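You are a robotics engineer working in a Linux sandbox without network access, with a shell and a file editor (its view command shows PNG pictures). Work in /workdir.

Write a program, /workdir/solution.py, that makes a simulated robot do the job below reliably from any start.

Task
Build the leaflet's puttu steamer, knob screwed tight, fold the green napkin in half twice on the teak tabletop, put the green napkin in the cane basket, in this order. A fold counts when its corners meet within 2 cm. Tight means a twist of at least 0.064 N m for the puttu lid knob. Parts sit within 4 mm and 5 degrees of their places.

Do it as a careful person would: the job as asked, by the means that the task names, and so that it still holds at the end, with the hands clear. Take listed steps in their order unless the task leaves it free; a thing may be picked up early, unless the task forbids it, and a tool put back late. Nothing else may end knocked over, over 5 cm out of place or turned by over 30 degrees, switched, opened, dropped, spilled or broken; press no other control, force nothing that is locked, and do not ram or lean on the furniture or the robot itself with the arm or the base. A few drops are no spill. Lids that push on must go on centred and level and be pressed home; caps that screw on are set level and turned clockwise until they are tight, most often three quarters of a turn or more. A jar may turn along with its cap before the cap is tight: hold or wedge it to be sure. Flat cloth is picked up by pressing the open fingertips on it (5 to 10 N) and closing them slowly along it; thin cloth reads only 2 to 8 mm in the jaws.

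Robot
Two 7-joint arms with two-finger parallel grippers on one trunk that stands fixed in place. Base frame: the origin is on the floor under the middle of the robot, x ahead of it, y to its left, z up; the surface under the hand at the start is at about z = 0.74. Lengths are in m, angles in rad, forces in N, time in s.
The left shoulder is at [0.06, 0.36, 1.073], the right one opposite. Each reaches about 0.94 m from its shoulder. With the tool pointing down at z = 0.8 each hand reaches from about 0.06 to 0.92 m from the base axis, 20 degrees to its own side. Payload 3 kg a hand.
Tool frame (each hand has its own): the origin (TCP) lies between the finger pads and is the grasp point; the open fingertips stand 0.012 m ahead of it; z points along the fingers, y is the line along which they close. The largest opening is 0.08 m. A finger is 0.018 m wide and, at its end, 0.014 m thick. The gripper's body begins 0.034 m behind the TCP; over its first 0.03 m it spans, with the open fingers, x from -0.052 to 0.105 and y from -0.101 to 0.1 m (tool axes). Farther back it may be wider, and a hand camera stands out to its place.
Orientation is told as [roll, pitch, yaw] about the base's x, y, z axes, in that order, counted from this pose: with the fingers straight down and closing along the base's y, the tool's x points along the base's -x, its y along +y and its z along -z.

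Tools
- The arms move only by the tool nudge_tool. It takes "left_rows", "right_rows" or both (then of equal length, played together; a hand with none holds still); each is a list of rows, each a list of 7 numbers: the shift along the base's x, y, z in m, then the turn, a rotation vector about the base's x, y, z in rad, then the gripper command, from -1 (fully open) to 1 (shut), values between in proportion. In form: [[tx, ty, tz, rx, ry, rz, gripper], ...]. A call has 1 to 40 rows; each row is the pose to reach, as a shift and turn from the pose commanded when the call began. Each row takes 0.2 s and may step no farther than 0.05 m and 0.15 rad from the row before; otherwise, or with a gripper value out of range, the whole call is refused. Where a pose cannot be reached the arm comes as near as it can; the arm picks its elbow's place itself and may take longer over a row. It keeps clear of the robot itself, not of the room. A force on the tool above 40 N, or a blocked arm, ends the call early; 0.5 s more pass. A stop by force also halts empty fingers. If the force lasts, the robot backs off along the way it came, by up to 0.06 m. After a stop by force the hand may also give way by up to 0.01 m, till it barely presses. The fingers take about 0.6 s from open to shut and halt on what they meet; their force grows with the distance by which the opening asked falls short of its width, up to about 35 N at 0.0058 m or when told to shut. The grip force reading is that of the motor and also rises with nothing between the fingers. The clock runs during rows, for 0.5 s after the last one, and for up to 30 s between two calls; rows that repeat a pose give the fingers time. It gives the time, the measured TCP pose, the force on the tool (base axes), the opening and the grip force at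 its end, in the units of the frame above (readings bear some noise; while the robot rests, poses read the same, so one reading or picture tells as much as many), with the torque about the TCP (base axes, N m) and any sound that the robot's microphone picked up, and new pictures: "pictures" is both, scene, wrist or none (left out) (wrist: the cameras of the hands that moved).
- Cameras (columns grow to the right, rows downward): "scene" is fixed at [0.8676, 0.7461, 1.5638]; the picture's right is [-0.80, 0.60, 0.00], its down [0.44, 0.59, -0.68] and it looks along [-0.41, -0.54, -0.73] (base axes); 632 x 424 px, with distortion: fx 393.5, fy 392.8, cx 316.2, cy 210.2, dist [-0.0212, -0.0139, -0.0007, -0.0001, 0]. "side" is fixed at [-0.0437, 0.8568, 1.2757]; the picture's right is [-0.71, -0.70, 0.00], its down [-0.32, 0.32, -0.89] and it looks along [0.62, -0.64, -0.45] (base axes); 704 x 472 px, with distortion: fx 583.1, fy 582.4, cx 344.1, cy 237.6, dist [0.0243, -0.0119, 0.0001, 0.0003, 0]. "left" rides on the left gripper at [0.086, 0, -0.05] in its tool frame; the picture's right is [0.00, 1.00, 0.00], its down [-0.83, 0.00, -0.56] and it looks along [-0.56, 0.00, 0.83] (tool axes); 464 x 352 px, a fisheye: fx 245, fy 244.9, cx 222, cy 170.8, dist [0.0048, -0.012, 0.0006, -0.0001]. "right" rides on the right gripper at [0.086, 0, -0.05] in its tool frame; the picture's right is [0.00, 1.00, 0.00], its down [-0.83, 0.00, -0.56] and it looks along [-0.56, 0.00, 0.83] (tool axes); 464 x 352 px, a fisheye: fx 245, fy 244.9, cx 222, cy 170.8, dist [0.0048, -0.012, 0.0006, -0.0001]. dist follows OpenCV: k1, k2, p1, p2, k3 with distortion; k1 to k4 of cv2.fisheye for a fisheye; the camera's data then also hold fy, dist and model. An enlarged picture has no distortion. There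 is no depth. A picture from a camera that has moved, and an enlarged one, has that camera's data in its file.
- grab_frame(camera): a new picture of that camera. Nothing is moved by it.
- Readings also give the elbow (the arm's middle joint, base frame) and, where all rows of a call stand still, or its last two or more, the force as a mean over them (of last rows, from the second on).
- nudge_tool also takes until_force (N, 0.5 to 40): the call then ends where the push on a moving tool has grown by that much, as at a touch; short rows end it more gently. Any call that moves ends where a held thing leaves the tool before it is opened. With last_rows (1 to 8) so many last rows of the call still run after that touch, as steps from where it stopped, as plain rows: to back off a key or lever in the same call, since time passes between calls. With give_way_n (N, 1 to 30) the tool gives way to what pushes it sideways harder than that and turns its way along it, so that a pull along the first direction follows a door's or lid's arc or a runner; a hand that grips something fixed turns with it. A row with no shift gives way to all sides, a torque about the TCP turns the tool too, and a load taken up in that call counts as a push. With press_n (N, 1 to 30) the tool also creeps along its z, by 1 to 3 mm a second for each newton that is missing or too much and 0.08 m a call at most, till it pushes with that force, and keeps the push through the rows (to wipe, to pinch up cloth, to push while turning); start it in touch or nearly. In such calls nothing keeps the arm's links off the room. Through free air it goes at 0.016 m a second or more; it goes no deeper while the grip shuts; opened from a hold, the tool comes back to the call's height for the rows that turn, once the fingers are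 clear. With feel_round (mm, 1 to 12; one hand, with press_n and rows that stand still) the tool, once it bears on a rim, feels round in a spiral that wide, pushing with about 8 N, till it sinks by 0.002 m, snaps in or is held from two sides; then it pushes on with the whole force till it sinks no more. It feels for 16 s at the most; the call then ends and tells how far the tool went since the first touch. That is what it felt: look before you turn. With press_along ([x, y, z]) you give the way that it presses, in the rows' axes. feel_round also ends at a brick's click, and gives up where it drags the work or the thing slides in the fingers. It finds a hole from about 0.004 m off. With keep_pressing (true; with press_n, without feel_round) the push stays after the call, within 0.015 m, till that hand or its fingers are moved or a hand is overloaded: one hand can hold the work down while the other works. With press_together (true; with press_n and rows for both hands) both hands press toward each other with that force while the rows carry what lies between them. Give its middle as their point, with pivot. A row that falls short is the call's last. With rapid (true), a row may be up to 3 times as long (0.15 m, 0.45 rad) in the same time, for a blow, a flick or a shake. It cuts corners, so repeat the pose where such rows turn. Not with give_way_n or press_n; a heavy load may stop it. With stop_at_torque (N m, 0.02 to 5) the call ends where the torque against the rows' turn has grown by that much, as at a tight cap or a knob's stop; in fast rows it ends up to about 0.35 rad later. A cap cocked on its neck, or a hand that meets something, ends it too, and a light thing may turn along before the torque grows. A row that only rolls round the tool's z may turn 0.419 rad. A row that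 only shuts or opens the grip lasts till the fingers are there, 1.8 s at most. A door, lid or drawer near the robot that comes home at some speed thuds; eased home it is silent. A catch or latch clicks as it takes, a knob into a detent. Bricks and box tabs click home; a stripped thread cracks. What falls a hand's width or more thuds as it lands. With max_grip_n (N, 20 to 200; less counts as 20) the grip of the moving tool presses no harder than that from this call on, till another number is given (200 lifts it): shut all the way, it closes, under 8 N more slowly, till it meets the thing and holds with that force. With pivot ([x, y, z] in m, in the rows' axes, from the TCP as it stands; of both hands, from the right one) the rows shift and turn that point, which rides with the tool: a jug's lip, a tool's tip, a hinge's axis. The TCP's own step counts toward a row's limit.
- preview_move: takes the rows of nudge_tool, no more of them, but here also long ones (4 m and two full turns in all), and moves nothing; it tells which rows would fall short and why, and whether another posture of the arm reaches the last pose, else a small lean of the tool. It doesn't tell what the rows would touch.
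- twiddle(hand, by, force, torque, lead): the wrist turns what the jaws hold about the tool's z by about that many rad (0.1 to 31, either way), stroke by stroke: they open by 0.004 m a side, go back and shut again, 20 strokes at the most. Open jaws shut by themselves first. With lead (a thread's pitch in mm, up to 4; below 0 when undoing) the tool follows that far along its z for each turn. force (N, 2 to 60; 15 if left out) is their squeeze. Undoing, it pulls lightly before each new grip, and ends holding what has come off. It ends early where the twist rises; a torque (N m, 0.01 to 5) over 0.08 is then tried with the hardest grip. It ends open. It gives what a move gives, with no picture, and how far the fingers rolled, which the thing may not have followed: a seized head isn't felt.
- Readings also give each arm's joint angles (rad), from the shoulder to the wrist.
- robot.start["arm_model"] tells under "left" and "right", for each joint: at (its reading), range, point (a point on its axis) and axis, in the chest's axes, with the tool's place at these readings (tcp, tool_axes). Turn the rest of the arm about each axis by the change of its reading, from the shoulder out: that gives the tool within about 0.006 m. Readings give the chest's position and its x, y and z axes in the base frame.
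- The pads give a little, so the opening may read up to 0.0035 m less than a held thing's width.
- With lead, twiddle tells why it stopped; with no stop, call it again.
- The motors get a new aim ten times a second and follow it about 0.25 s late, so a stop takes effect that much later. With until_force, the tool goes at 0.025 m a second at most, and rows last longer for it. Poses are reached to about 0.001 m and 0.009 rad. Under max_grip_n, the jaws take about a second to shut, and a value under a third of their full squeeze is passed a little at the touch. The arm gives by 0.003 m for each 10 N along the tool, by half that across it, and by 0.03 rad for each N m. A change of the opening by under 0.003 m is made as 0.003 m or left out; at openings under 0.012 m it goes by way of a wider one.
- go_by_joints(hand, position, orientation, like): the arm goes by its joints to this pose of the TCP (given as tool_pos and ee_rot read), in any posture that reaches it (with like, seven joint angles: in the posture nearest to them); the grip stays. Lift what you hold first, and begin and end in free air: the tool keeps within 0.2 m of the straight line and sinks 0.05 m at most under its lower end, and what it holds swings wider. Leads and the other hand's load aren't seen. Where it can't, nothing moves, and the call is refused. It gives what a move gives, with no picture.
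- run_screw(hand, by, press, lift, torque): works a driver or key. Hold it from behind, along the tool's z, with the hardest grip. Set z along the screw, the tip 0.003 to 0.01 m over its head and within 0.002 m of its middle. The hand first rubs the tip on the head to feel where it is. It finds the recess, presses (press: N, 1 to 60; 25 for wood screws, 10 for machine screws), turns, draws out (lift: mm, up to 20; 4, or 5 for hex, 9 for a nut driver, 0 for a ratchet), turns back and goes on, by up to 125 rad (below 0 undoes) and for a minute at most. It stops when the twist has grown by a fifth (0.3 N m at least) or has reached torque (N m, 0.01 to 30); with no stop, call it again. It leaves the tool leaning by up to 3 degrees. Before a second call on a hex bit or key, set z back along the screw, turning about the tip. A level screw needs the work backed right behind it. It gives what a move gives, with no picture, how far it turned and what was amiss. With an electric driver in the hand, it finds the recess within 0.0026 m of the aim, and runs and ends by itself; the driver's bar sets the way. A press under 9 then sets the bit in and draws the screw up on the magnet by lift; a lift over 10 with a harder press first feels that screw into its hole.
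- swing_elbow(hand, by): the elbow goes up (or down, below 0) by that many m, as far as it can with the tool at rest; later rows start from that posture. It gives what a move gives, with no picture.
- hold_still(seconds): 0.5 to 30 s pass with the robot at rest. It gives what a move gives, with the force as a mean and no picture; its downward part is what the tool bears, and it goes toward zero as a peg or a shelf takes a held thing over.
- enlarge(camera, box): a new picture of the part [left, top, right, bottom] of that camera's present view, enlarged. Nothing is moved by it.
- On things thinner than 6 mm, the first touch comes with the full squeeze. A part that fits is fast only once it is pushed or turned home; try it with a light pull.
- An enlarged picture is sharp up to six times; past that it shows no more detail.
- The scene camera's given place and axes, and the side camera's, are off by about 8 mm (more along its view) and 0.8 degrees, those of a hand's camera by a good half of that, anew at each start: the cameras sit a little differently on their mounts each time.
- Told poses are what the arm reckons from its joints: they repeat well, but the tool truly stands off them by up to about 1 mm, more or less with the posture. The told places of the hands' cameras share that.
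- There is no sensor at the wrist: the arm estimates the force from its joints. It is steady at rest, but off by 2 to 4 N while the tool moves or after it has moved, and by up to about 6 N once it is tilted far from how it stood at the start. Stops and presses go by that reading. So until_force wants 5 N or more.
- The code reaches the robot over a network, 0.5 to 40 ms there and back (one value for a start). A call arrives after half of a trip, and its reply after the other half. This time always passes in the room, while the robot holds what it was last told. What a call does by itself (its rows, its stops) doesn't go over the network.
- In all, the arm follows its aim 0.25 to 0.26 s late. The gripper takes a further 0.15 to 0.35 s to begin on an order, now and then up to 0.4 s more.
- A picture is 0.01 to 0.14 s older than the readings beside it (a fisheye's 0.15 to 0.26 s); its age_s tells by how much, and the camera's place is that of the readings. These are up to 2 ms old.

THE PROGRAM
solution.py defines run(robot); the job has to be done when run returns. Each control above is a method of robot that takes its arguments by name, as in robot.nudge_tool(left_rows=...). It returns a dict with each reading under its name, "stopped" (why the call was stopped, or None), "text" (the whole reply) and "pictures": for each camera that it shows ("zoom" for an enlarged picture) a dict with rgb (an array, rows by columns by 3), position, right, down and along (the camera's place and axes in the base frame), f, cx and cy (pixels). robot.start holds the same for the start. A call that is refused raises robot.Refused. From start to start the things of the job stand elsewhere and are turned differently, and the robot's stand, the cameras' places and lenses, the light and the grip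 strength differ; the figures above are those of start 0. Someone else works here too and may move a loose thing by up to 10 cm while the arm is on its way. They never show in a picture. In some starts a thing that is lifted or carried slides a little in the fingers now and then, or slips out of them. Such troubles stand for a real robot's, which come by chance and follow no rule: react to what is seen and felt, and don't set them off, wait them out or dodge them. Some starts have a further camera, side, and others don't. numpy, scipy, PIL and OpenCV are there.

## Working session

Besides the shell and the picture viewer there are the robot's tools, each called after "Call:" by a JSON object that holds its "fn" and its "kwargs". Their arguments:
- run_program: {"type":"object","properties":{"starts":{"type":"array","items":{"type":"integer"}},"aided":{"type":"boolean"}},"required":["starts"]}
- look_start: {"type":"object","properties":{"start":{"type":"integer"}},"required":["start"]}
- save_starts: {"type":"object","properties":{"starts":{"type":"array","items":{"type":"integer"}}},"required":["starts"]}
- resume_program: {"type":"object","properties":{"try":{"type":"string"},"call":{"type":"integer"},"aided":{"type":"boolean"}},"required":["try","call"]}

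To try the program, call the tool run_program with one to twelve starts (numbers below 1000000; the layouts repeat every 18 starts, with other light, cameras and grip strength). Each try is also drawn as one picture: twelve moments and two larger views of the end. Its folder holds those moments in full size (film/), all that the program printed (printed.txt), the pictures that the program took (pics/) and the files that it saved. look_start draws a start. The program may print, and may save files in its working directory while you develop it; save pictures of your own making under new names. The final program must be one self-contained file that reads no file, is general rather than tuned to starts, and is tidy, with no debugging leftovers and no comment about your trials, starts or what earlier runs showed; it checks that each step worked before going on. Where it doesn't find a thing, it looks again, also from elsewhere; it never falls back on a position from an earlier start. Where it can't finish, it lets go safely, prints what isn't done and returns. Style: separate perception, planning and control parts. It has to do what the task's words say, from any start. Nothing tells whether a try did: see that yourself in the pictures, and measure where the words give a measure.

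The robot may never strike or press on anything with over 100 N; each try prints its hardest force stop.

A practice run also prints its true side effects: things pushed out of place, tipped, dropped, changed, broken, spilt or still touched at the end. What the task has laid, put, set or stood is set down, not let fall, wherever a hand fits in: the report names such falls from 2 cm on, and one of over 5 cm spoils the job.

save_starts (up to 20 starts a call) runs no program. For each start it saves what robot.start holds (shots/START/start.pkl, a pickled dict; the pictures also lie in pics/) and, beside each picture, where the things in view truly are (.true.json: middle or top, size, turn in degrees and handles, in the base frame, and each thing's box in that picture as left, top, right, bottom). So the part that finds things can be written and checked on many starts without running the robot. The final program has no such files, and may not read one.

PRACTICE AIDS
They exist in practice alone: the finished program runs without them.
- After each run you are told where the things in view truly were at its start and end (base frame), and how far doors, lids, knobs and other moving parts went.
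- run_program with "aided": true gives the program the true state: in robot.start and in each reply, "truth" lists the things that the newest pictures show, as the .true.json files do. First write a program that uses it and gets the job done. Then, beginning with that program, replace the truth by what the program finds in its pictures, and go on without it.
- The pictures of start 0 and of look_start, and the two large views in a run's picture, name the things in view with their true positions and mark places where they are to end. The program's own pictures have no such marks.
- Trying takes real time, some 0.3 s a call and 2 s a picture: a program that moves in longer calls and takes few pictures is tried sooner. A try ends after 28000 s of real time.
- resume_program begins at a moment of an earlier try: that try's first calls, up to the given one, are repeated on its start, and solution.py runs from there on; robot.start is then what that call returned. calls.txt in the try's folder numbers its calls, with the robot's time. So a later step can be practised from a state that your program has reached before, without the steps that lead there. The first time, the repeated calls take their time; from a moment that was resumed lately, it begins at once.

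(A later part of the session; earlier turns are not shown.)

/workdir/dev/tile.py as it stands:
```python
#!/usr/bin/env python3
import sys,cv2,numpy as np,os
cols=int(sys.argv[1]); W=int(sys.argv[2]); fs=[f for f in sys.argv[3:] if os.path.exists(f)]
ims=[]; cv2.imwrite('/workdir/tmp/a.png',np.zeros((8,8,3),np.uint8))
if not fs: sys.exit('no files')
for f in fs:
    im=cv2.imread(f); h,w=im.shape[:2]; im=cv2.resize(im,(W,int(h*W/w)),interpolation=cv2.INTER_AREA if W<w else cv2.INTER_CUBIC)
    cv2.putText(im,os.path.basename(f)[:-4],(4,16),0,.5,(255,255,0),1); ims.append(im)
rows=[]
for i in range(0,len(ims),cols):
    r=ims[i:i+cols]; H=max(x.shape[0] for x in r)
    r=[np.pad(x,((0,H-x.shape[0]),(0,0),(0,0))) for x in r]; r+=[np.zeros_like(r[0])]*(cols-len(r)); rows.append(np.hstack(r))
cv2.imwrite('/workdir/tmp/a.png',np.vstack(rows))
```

View /workdir/tmp/a.png

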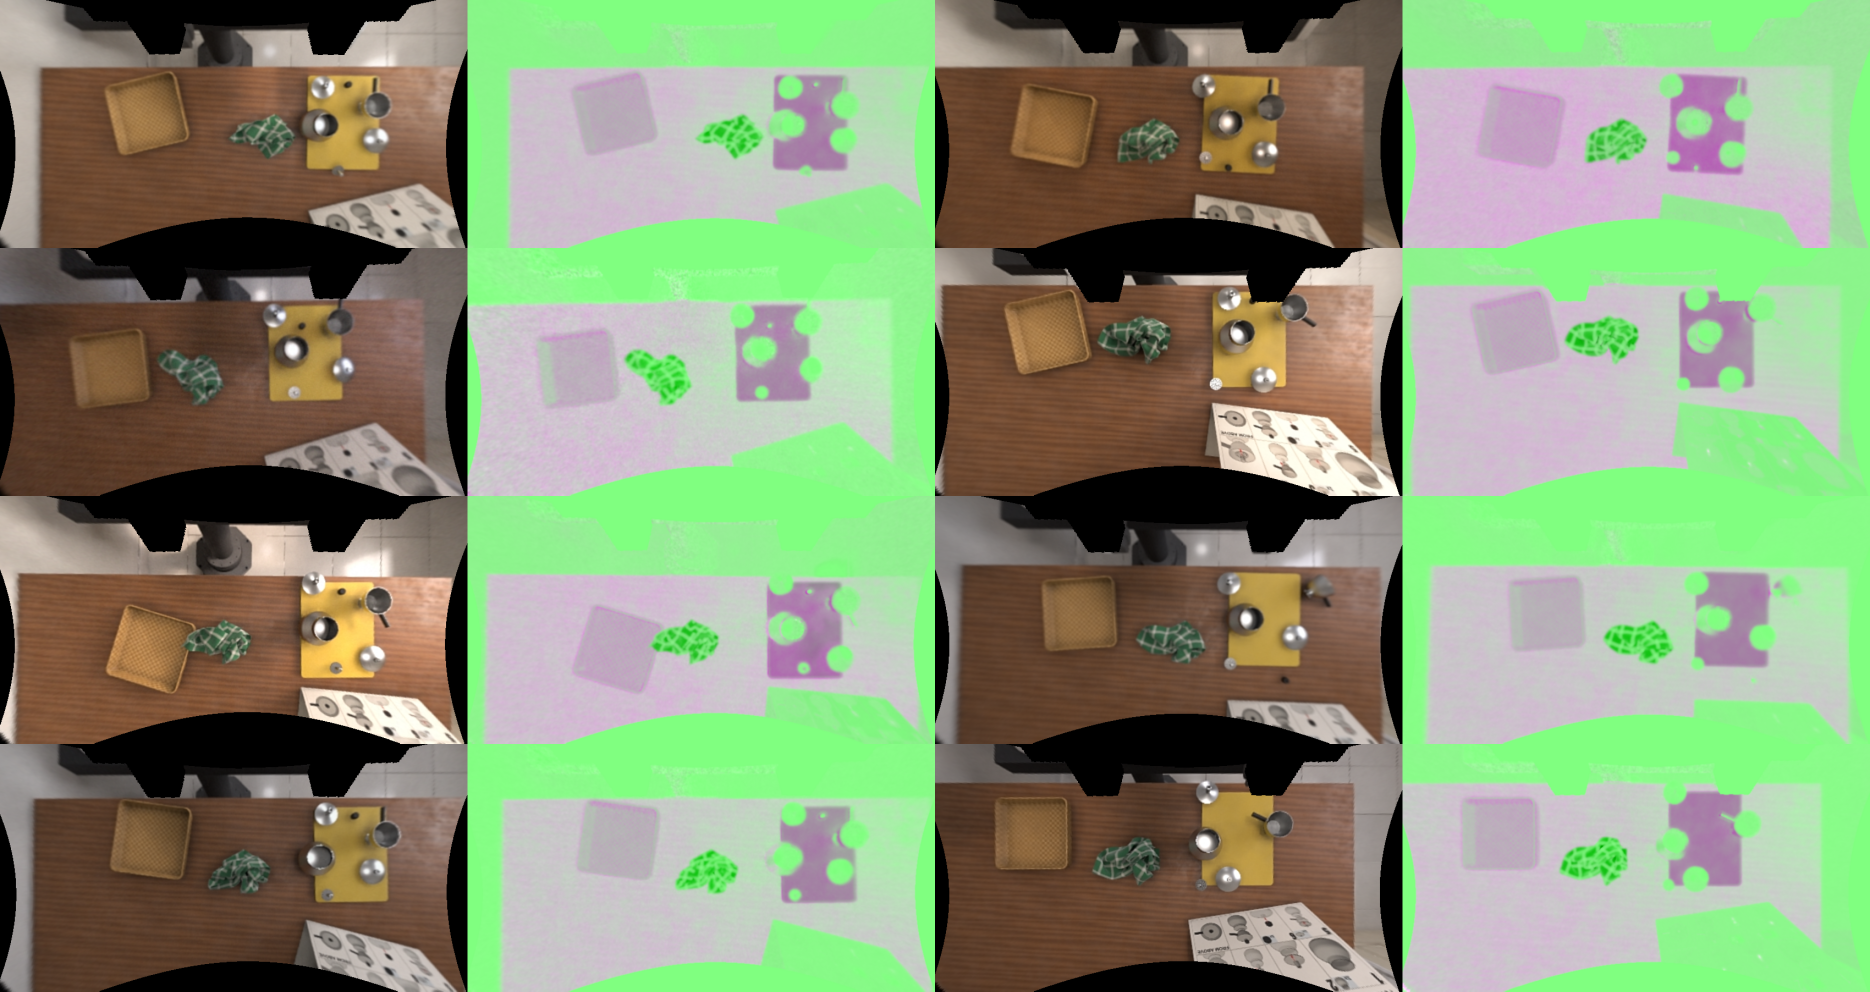

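```bash
cd /workdir && ls runs/013_start0/*.png runs/004_start4/*.png runs/003_start4/*.png | xargs -n1 basename | tr '\n' ' '; cat tmp/e_asm.py | cut -c1-260
```

```text
cup0.png cup1.png film.png knob0.png knob1.png lid0.png lid1.png noz0.png noz1.png pot0.png pot1.png sieve0.png sieve1.png cup0.png cup1.png cuph.png film.png knob0.png knob1.png knobh.png lid0.png lid1.png lidh.png noz0.png noz1.png nozh.png pot0.png pot1.png sieve0.png sieve1.png sieveh.png c_on.png c_on2.png c_over.png c_touch.png cup_held.png cup_heldz.png cup_pre.png end.png film.png k_over.png k_overh.png k_t0.png k_t1.png k_t2.png k_t3.png k_touch.png knob_held.png knob_heldz.png knob_pre.png l_on.png lid_held.png lid_heldz.png lid_pre.png n_on.png n_over.png nozzle_held.png nozzle_heldz.png nozzle_pre.png r0.png s_on.png sieve_held.png sieve_heldz.png sieve_pre.png def obst(skip):
    pts=[tpose(S)@S.surface for S in PARTS if S not in skip]
    if 'puttu steamer leaflet' not in TRUTH: return np.concatenate(pts)
    t=TRUTH['puttu steamer leaflet']; R=turn(UP*np.radians(t['yaw']))
    a,b=np.meshgrid(np.arange(-.21,.211,.01),np.arange(-1,1.01,.05))
    pts.append(at_height(t['centre'],.74)+np.c_[a.ravel(),.0965*b.ravel(),.265*(1-abs(b.ravel()))]@R.T)
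    return np.concatenate(pts)
def choose(g,cands,w,skip):
    c=hand_clearance(cands,hand_boxes(w),obst(skip)); m=np.minimum(g.arms['left'].margin(cands),g.arms['left'].margin([q.raised(.12) for q in cands]))
    i=int(np.argmax(np.minimum(c,.02)*20+np.minimum(m,.3)+.05*m-10*(m<.02))); log('choose',i,c[i],m[i]); return cands[i]
def pick(g,S,locs,w):
    P=tpose(S); G=choose(g,[P@l for l in locs],w,[S]); g.swing('left',Pose(at_height(G.p,1.0),G.R)); g.jaws({'left':w},.2)
    g.move('left',G.raised(.03)); g.move('left',G,speed=.06); snap(g,S.name+'_pre','left'); g.jaws({'left':0},.8); state(g,'left','grasp '+S.name)
    held=g.pose('left').inverse()@P
    g.move('left',Pose(at_height(G.p,1.02),G.R)); snap(g,S.name+'_held','left'); zoom_at(g,S.name+'_heldz','left',(g.pose('left')@held)@[0,0,S.height/2],S.radius*1.4+.005)
    tlog('held',S); log('  expected',(g.pose('left')@held).p); return held
def over(g,S,held,P,w,skip):
    G=choose(g,[Pose(P,turn(UP*y))@held.inverse() for y in np.arange(0,6.28,.26)],w,skip); g.swing('left',Pose(at_height(G.p,1.03),G.R)); return G
def axial(h): return [Pose(UP*h,pointing_down(y)) for y in np.arange(0,6.28,.26)]
def look(g,name,P,rad=.09):
    zoom_at(g,name,'right',P,rad)
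@guarded
def run(g):
    V={(.541,.308):0,(.574,.43):1,(.529,.281):2,(.572,.367):3,(.536,.422):4,(.469,.363):5}[which()]; log('variant',V)
    L='left'; pot=tpose(POT).p
    c=[view_pose(pot+UP*.14,.33,y,e) for y in (1.,1.2,1.4,1.6) for e in (.1,.2,.3)]; m=g.arms['right'].margin(c); g.swing('right',c[int(np.argmax(np.minimum(m,.2)))]); state(g,'right')
    g.swing(L,Pose(pot+UP*.3,pointing_down(np.pi/2+.9))) if 0 else None; snap(g,'r0','right')
    if V==9:
        g.swing(L,Pose(pot+UP*.3,pointing_down(0))); snap(g,'hand0','right'); zoom_at(g,'hand1','right',pot+UP*.35,.14); state(g,L)
        g.swing(L,Pose(pot+UP*.3,pointing_down(-np.pi/2))); zoom_at(g,'hand2','right',pot+UP*.35,.14); state(g,L)
    held=pick(g,NOZZLE,axial(.040),.04); G=over(g,NOZZLE,held,pot+UP*.098,.04,[NOZZLE])
    g.move(L,G.raised(.02)); look(g,'n_over',pot+UP*.12,.06); g.move(L,G.raised(.005),speed=.05)
    g.follow({L:[G.raised(-.02)]},until_force=6); state(g,L,'nozzle down'); g.jaws({L:.04}); g.move(L,g.pose(L).raised(.1)); look(g,'n_on',pot+UP*.12,.06); tlog('on',POT,NOZZLE)
    top_=tpose(NOZZLE).p+UP*.044
    if V in(0,3,5): locs=[Pose(vec(.062,0,.051),pointing_down(y)) for y in (0,np.pi)]; w=.035
    elif V in(1,4): locs=[Pose(toward(a)*.0405+UP*.057,pointing_down(a+y)) for a in np.arange(.8,5.5,.26) for y in (np.pi/2,-np.pi/2)]; w=.025
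    else: locs=axial(.05); w=.02
    if V==2:
        P=tpose(CUP); G=choose(g,[P@l for l in locs],w,[CUP]); g.swing(L,Pose(at_height(G.p,1.0),G.R)); g.jaws({L:w},.2); g.move(L,G,speed=.1); g.jaws({L:.08},1.4); state(g,L,'inside')
        held=g.pose(L).inverse()@P; g.move(L,Pose(at_height(G.p,1.02),G.R)); snap(g,'cup_held',L); tlog('held',CUP)
    else: held=pick(g,CUP,locs,w)
    G=over(g,CUP,held,top_,w,[CUP]); g.move(L,G.raised(.01)); look(g,'c_over',top_+UP*.01,.06); tlog('over',CUP)
    g.follow({L:[G.raised(-.03)]},until_force=6); state(g,L,'cup touch'); look(g,'c_touch',top_+UP*.01,.06); tlog('touch',CUP,NOZZLE)
    if V not in(0,3,5):
      for n in (10,16,22,30):
        r=g.play({L:[(g.pose(L),g.opening[L])]*5},press_n=n); state(g,L,'press %d'%n); look(g,'c_p%d'%n,top_+UP*.01,.06); tlog('press',CUP)
        if 'click' in r['text']: break
    g.jaws({L:w}); g.move(L,g.pose(L).raised(.1)); look(g,'c_on',top_+UP*.01,.08); tlog('on',POT,NOZZLE,CUP)
    if V in(0,3,4,5):
        C=tpose(CUP).p; g.jaws({L:0}); g.move(L,Pose(C+UP*.12,g.pose(L).R)); g.move(L,Pose(C+UP*.045,g.pose(L).R),speed=.1)
        g.follow({L:[Pose(C+UP*.0,g.pose(L).R)]},until_force=6); state(g,L,'floor touch')
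        for n in (10,16,22,30):
            r=g.play({L:[(g.pose(L),0)]*5},press_n=n); state(g,L,'press %d'%n)
        g.move(L,g.pose(L).raised(.13)); look(g,'c_on2',top_+UP*.01,.08); tlog('on',POT,NOZZLE,CUP)
    C=tpose(CUP).p
    held=pick(g,SIEVE,axial(.028),.03); G=over(g,SIEVE,held,C+UP*.02,.02,[SIEVE]); g.move(L,G.raised(.06)); g.move(L,G.raised(.008),speed=.06)
    g.follow({L:[G.raised(-.02)]},until_force=6); state(g,L,'sieve down'); g.jaws({L:.022}); g.move(L,g.pose(L).raised(.12)); snap(g,'s_on',L); tlog('on',CUP,SIEVE)
    held=pick(g,LID,axial(.0355),.035); G=over(g,LID,held,C+UP*.056,.035,[LID]); g.move(L,G.raised(.015)); 
    g.follow({L:[G.raised(-.02)]},until_force=6); state(g,L,'lid down'); g.jaws({L:.035}); g.move(L,g.pose(L).raised(.1)); look(g,'l_on',C+UP*.06,.06); tlog('on',CUP,LID)
    D=tpose(LID).p
    held=pick(g,KNOB,axial(.018),.04); G=over(g,KNOB,held,D+UP*.04,.04,[KNOB]); g.move(L,G.raised(.005),within=.0004); look(g,'k_over',D+UP*.045,.03); snap(g,'k_overh',L); tlog('over',KNOB,LID)
    g.follow({L:[G.raised(-.02)]},until_force=6); state(g,L,'knob down'); look(g,'k_touch',D+UP*.045,.03); tlog('touch',KNOB,LID)
    for i in range(4):
        r=g.call('twiddle',hand=L,by=[3,3,6,6][i],force=20,torque=.1,lead=1.0); state(g,L,'twiddle'); look(g,'k_t%d'%i,D+UP*.045,.03); tlog('tw',KNOB,LID,CUP,NOZZLE,POT)
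    g.opening[L]=.04; g.move(L,g.pose(L).raised(.1)); look(g,'end',pot+UP*.12,.13)
```

```bash
cd /workdir && R=runs/013_start0; Q=runs/003_start4; dev/tile.py 6 310 $Q/{pot0,noz0,cup0,sieve0,lid0,knob0}.png $Q/{pot1,noz1,cup1,sieve1,lid1,knob1}.png $R/{nozzle_heldz,cup_heldz,sieve_heldz,lid_heldz,knob_heldz,end}.png $R/{nozzle_held,cup_held,sieve_pre,lid_held,k_overh,s_on}.png
```

```text
(no output)
```

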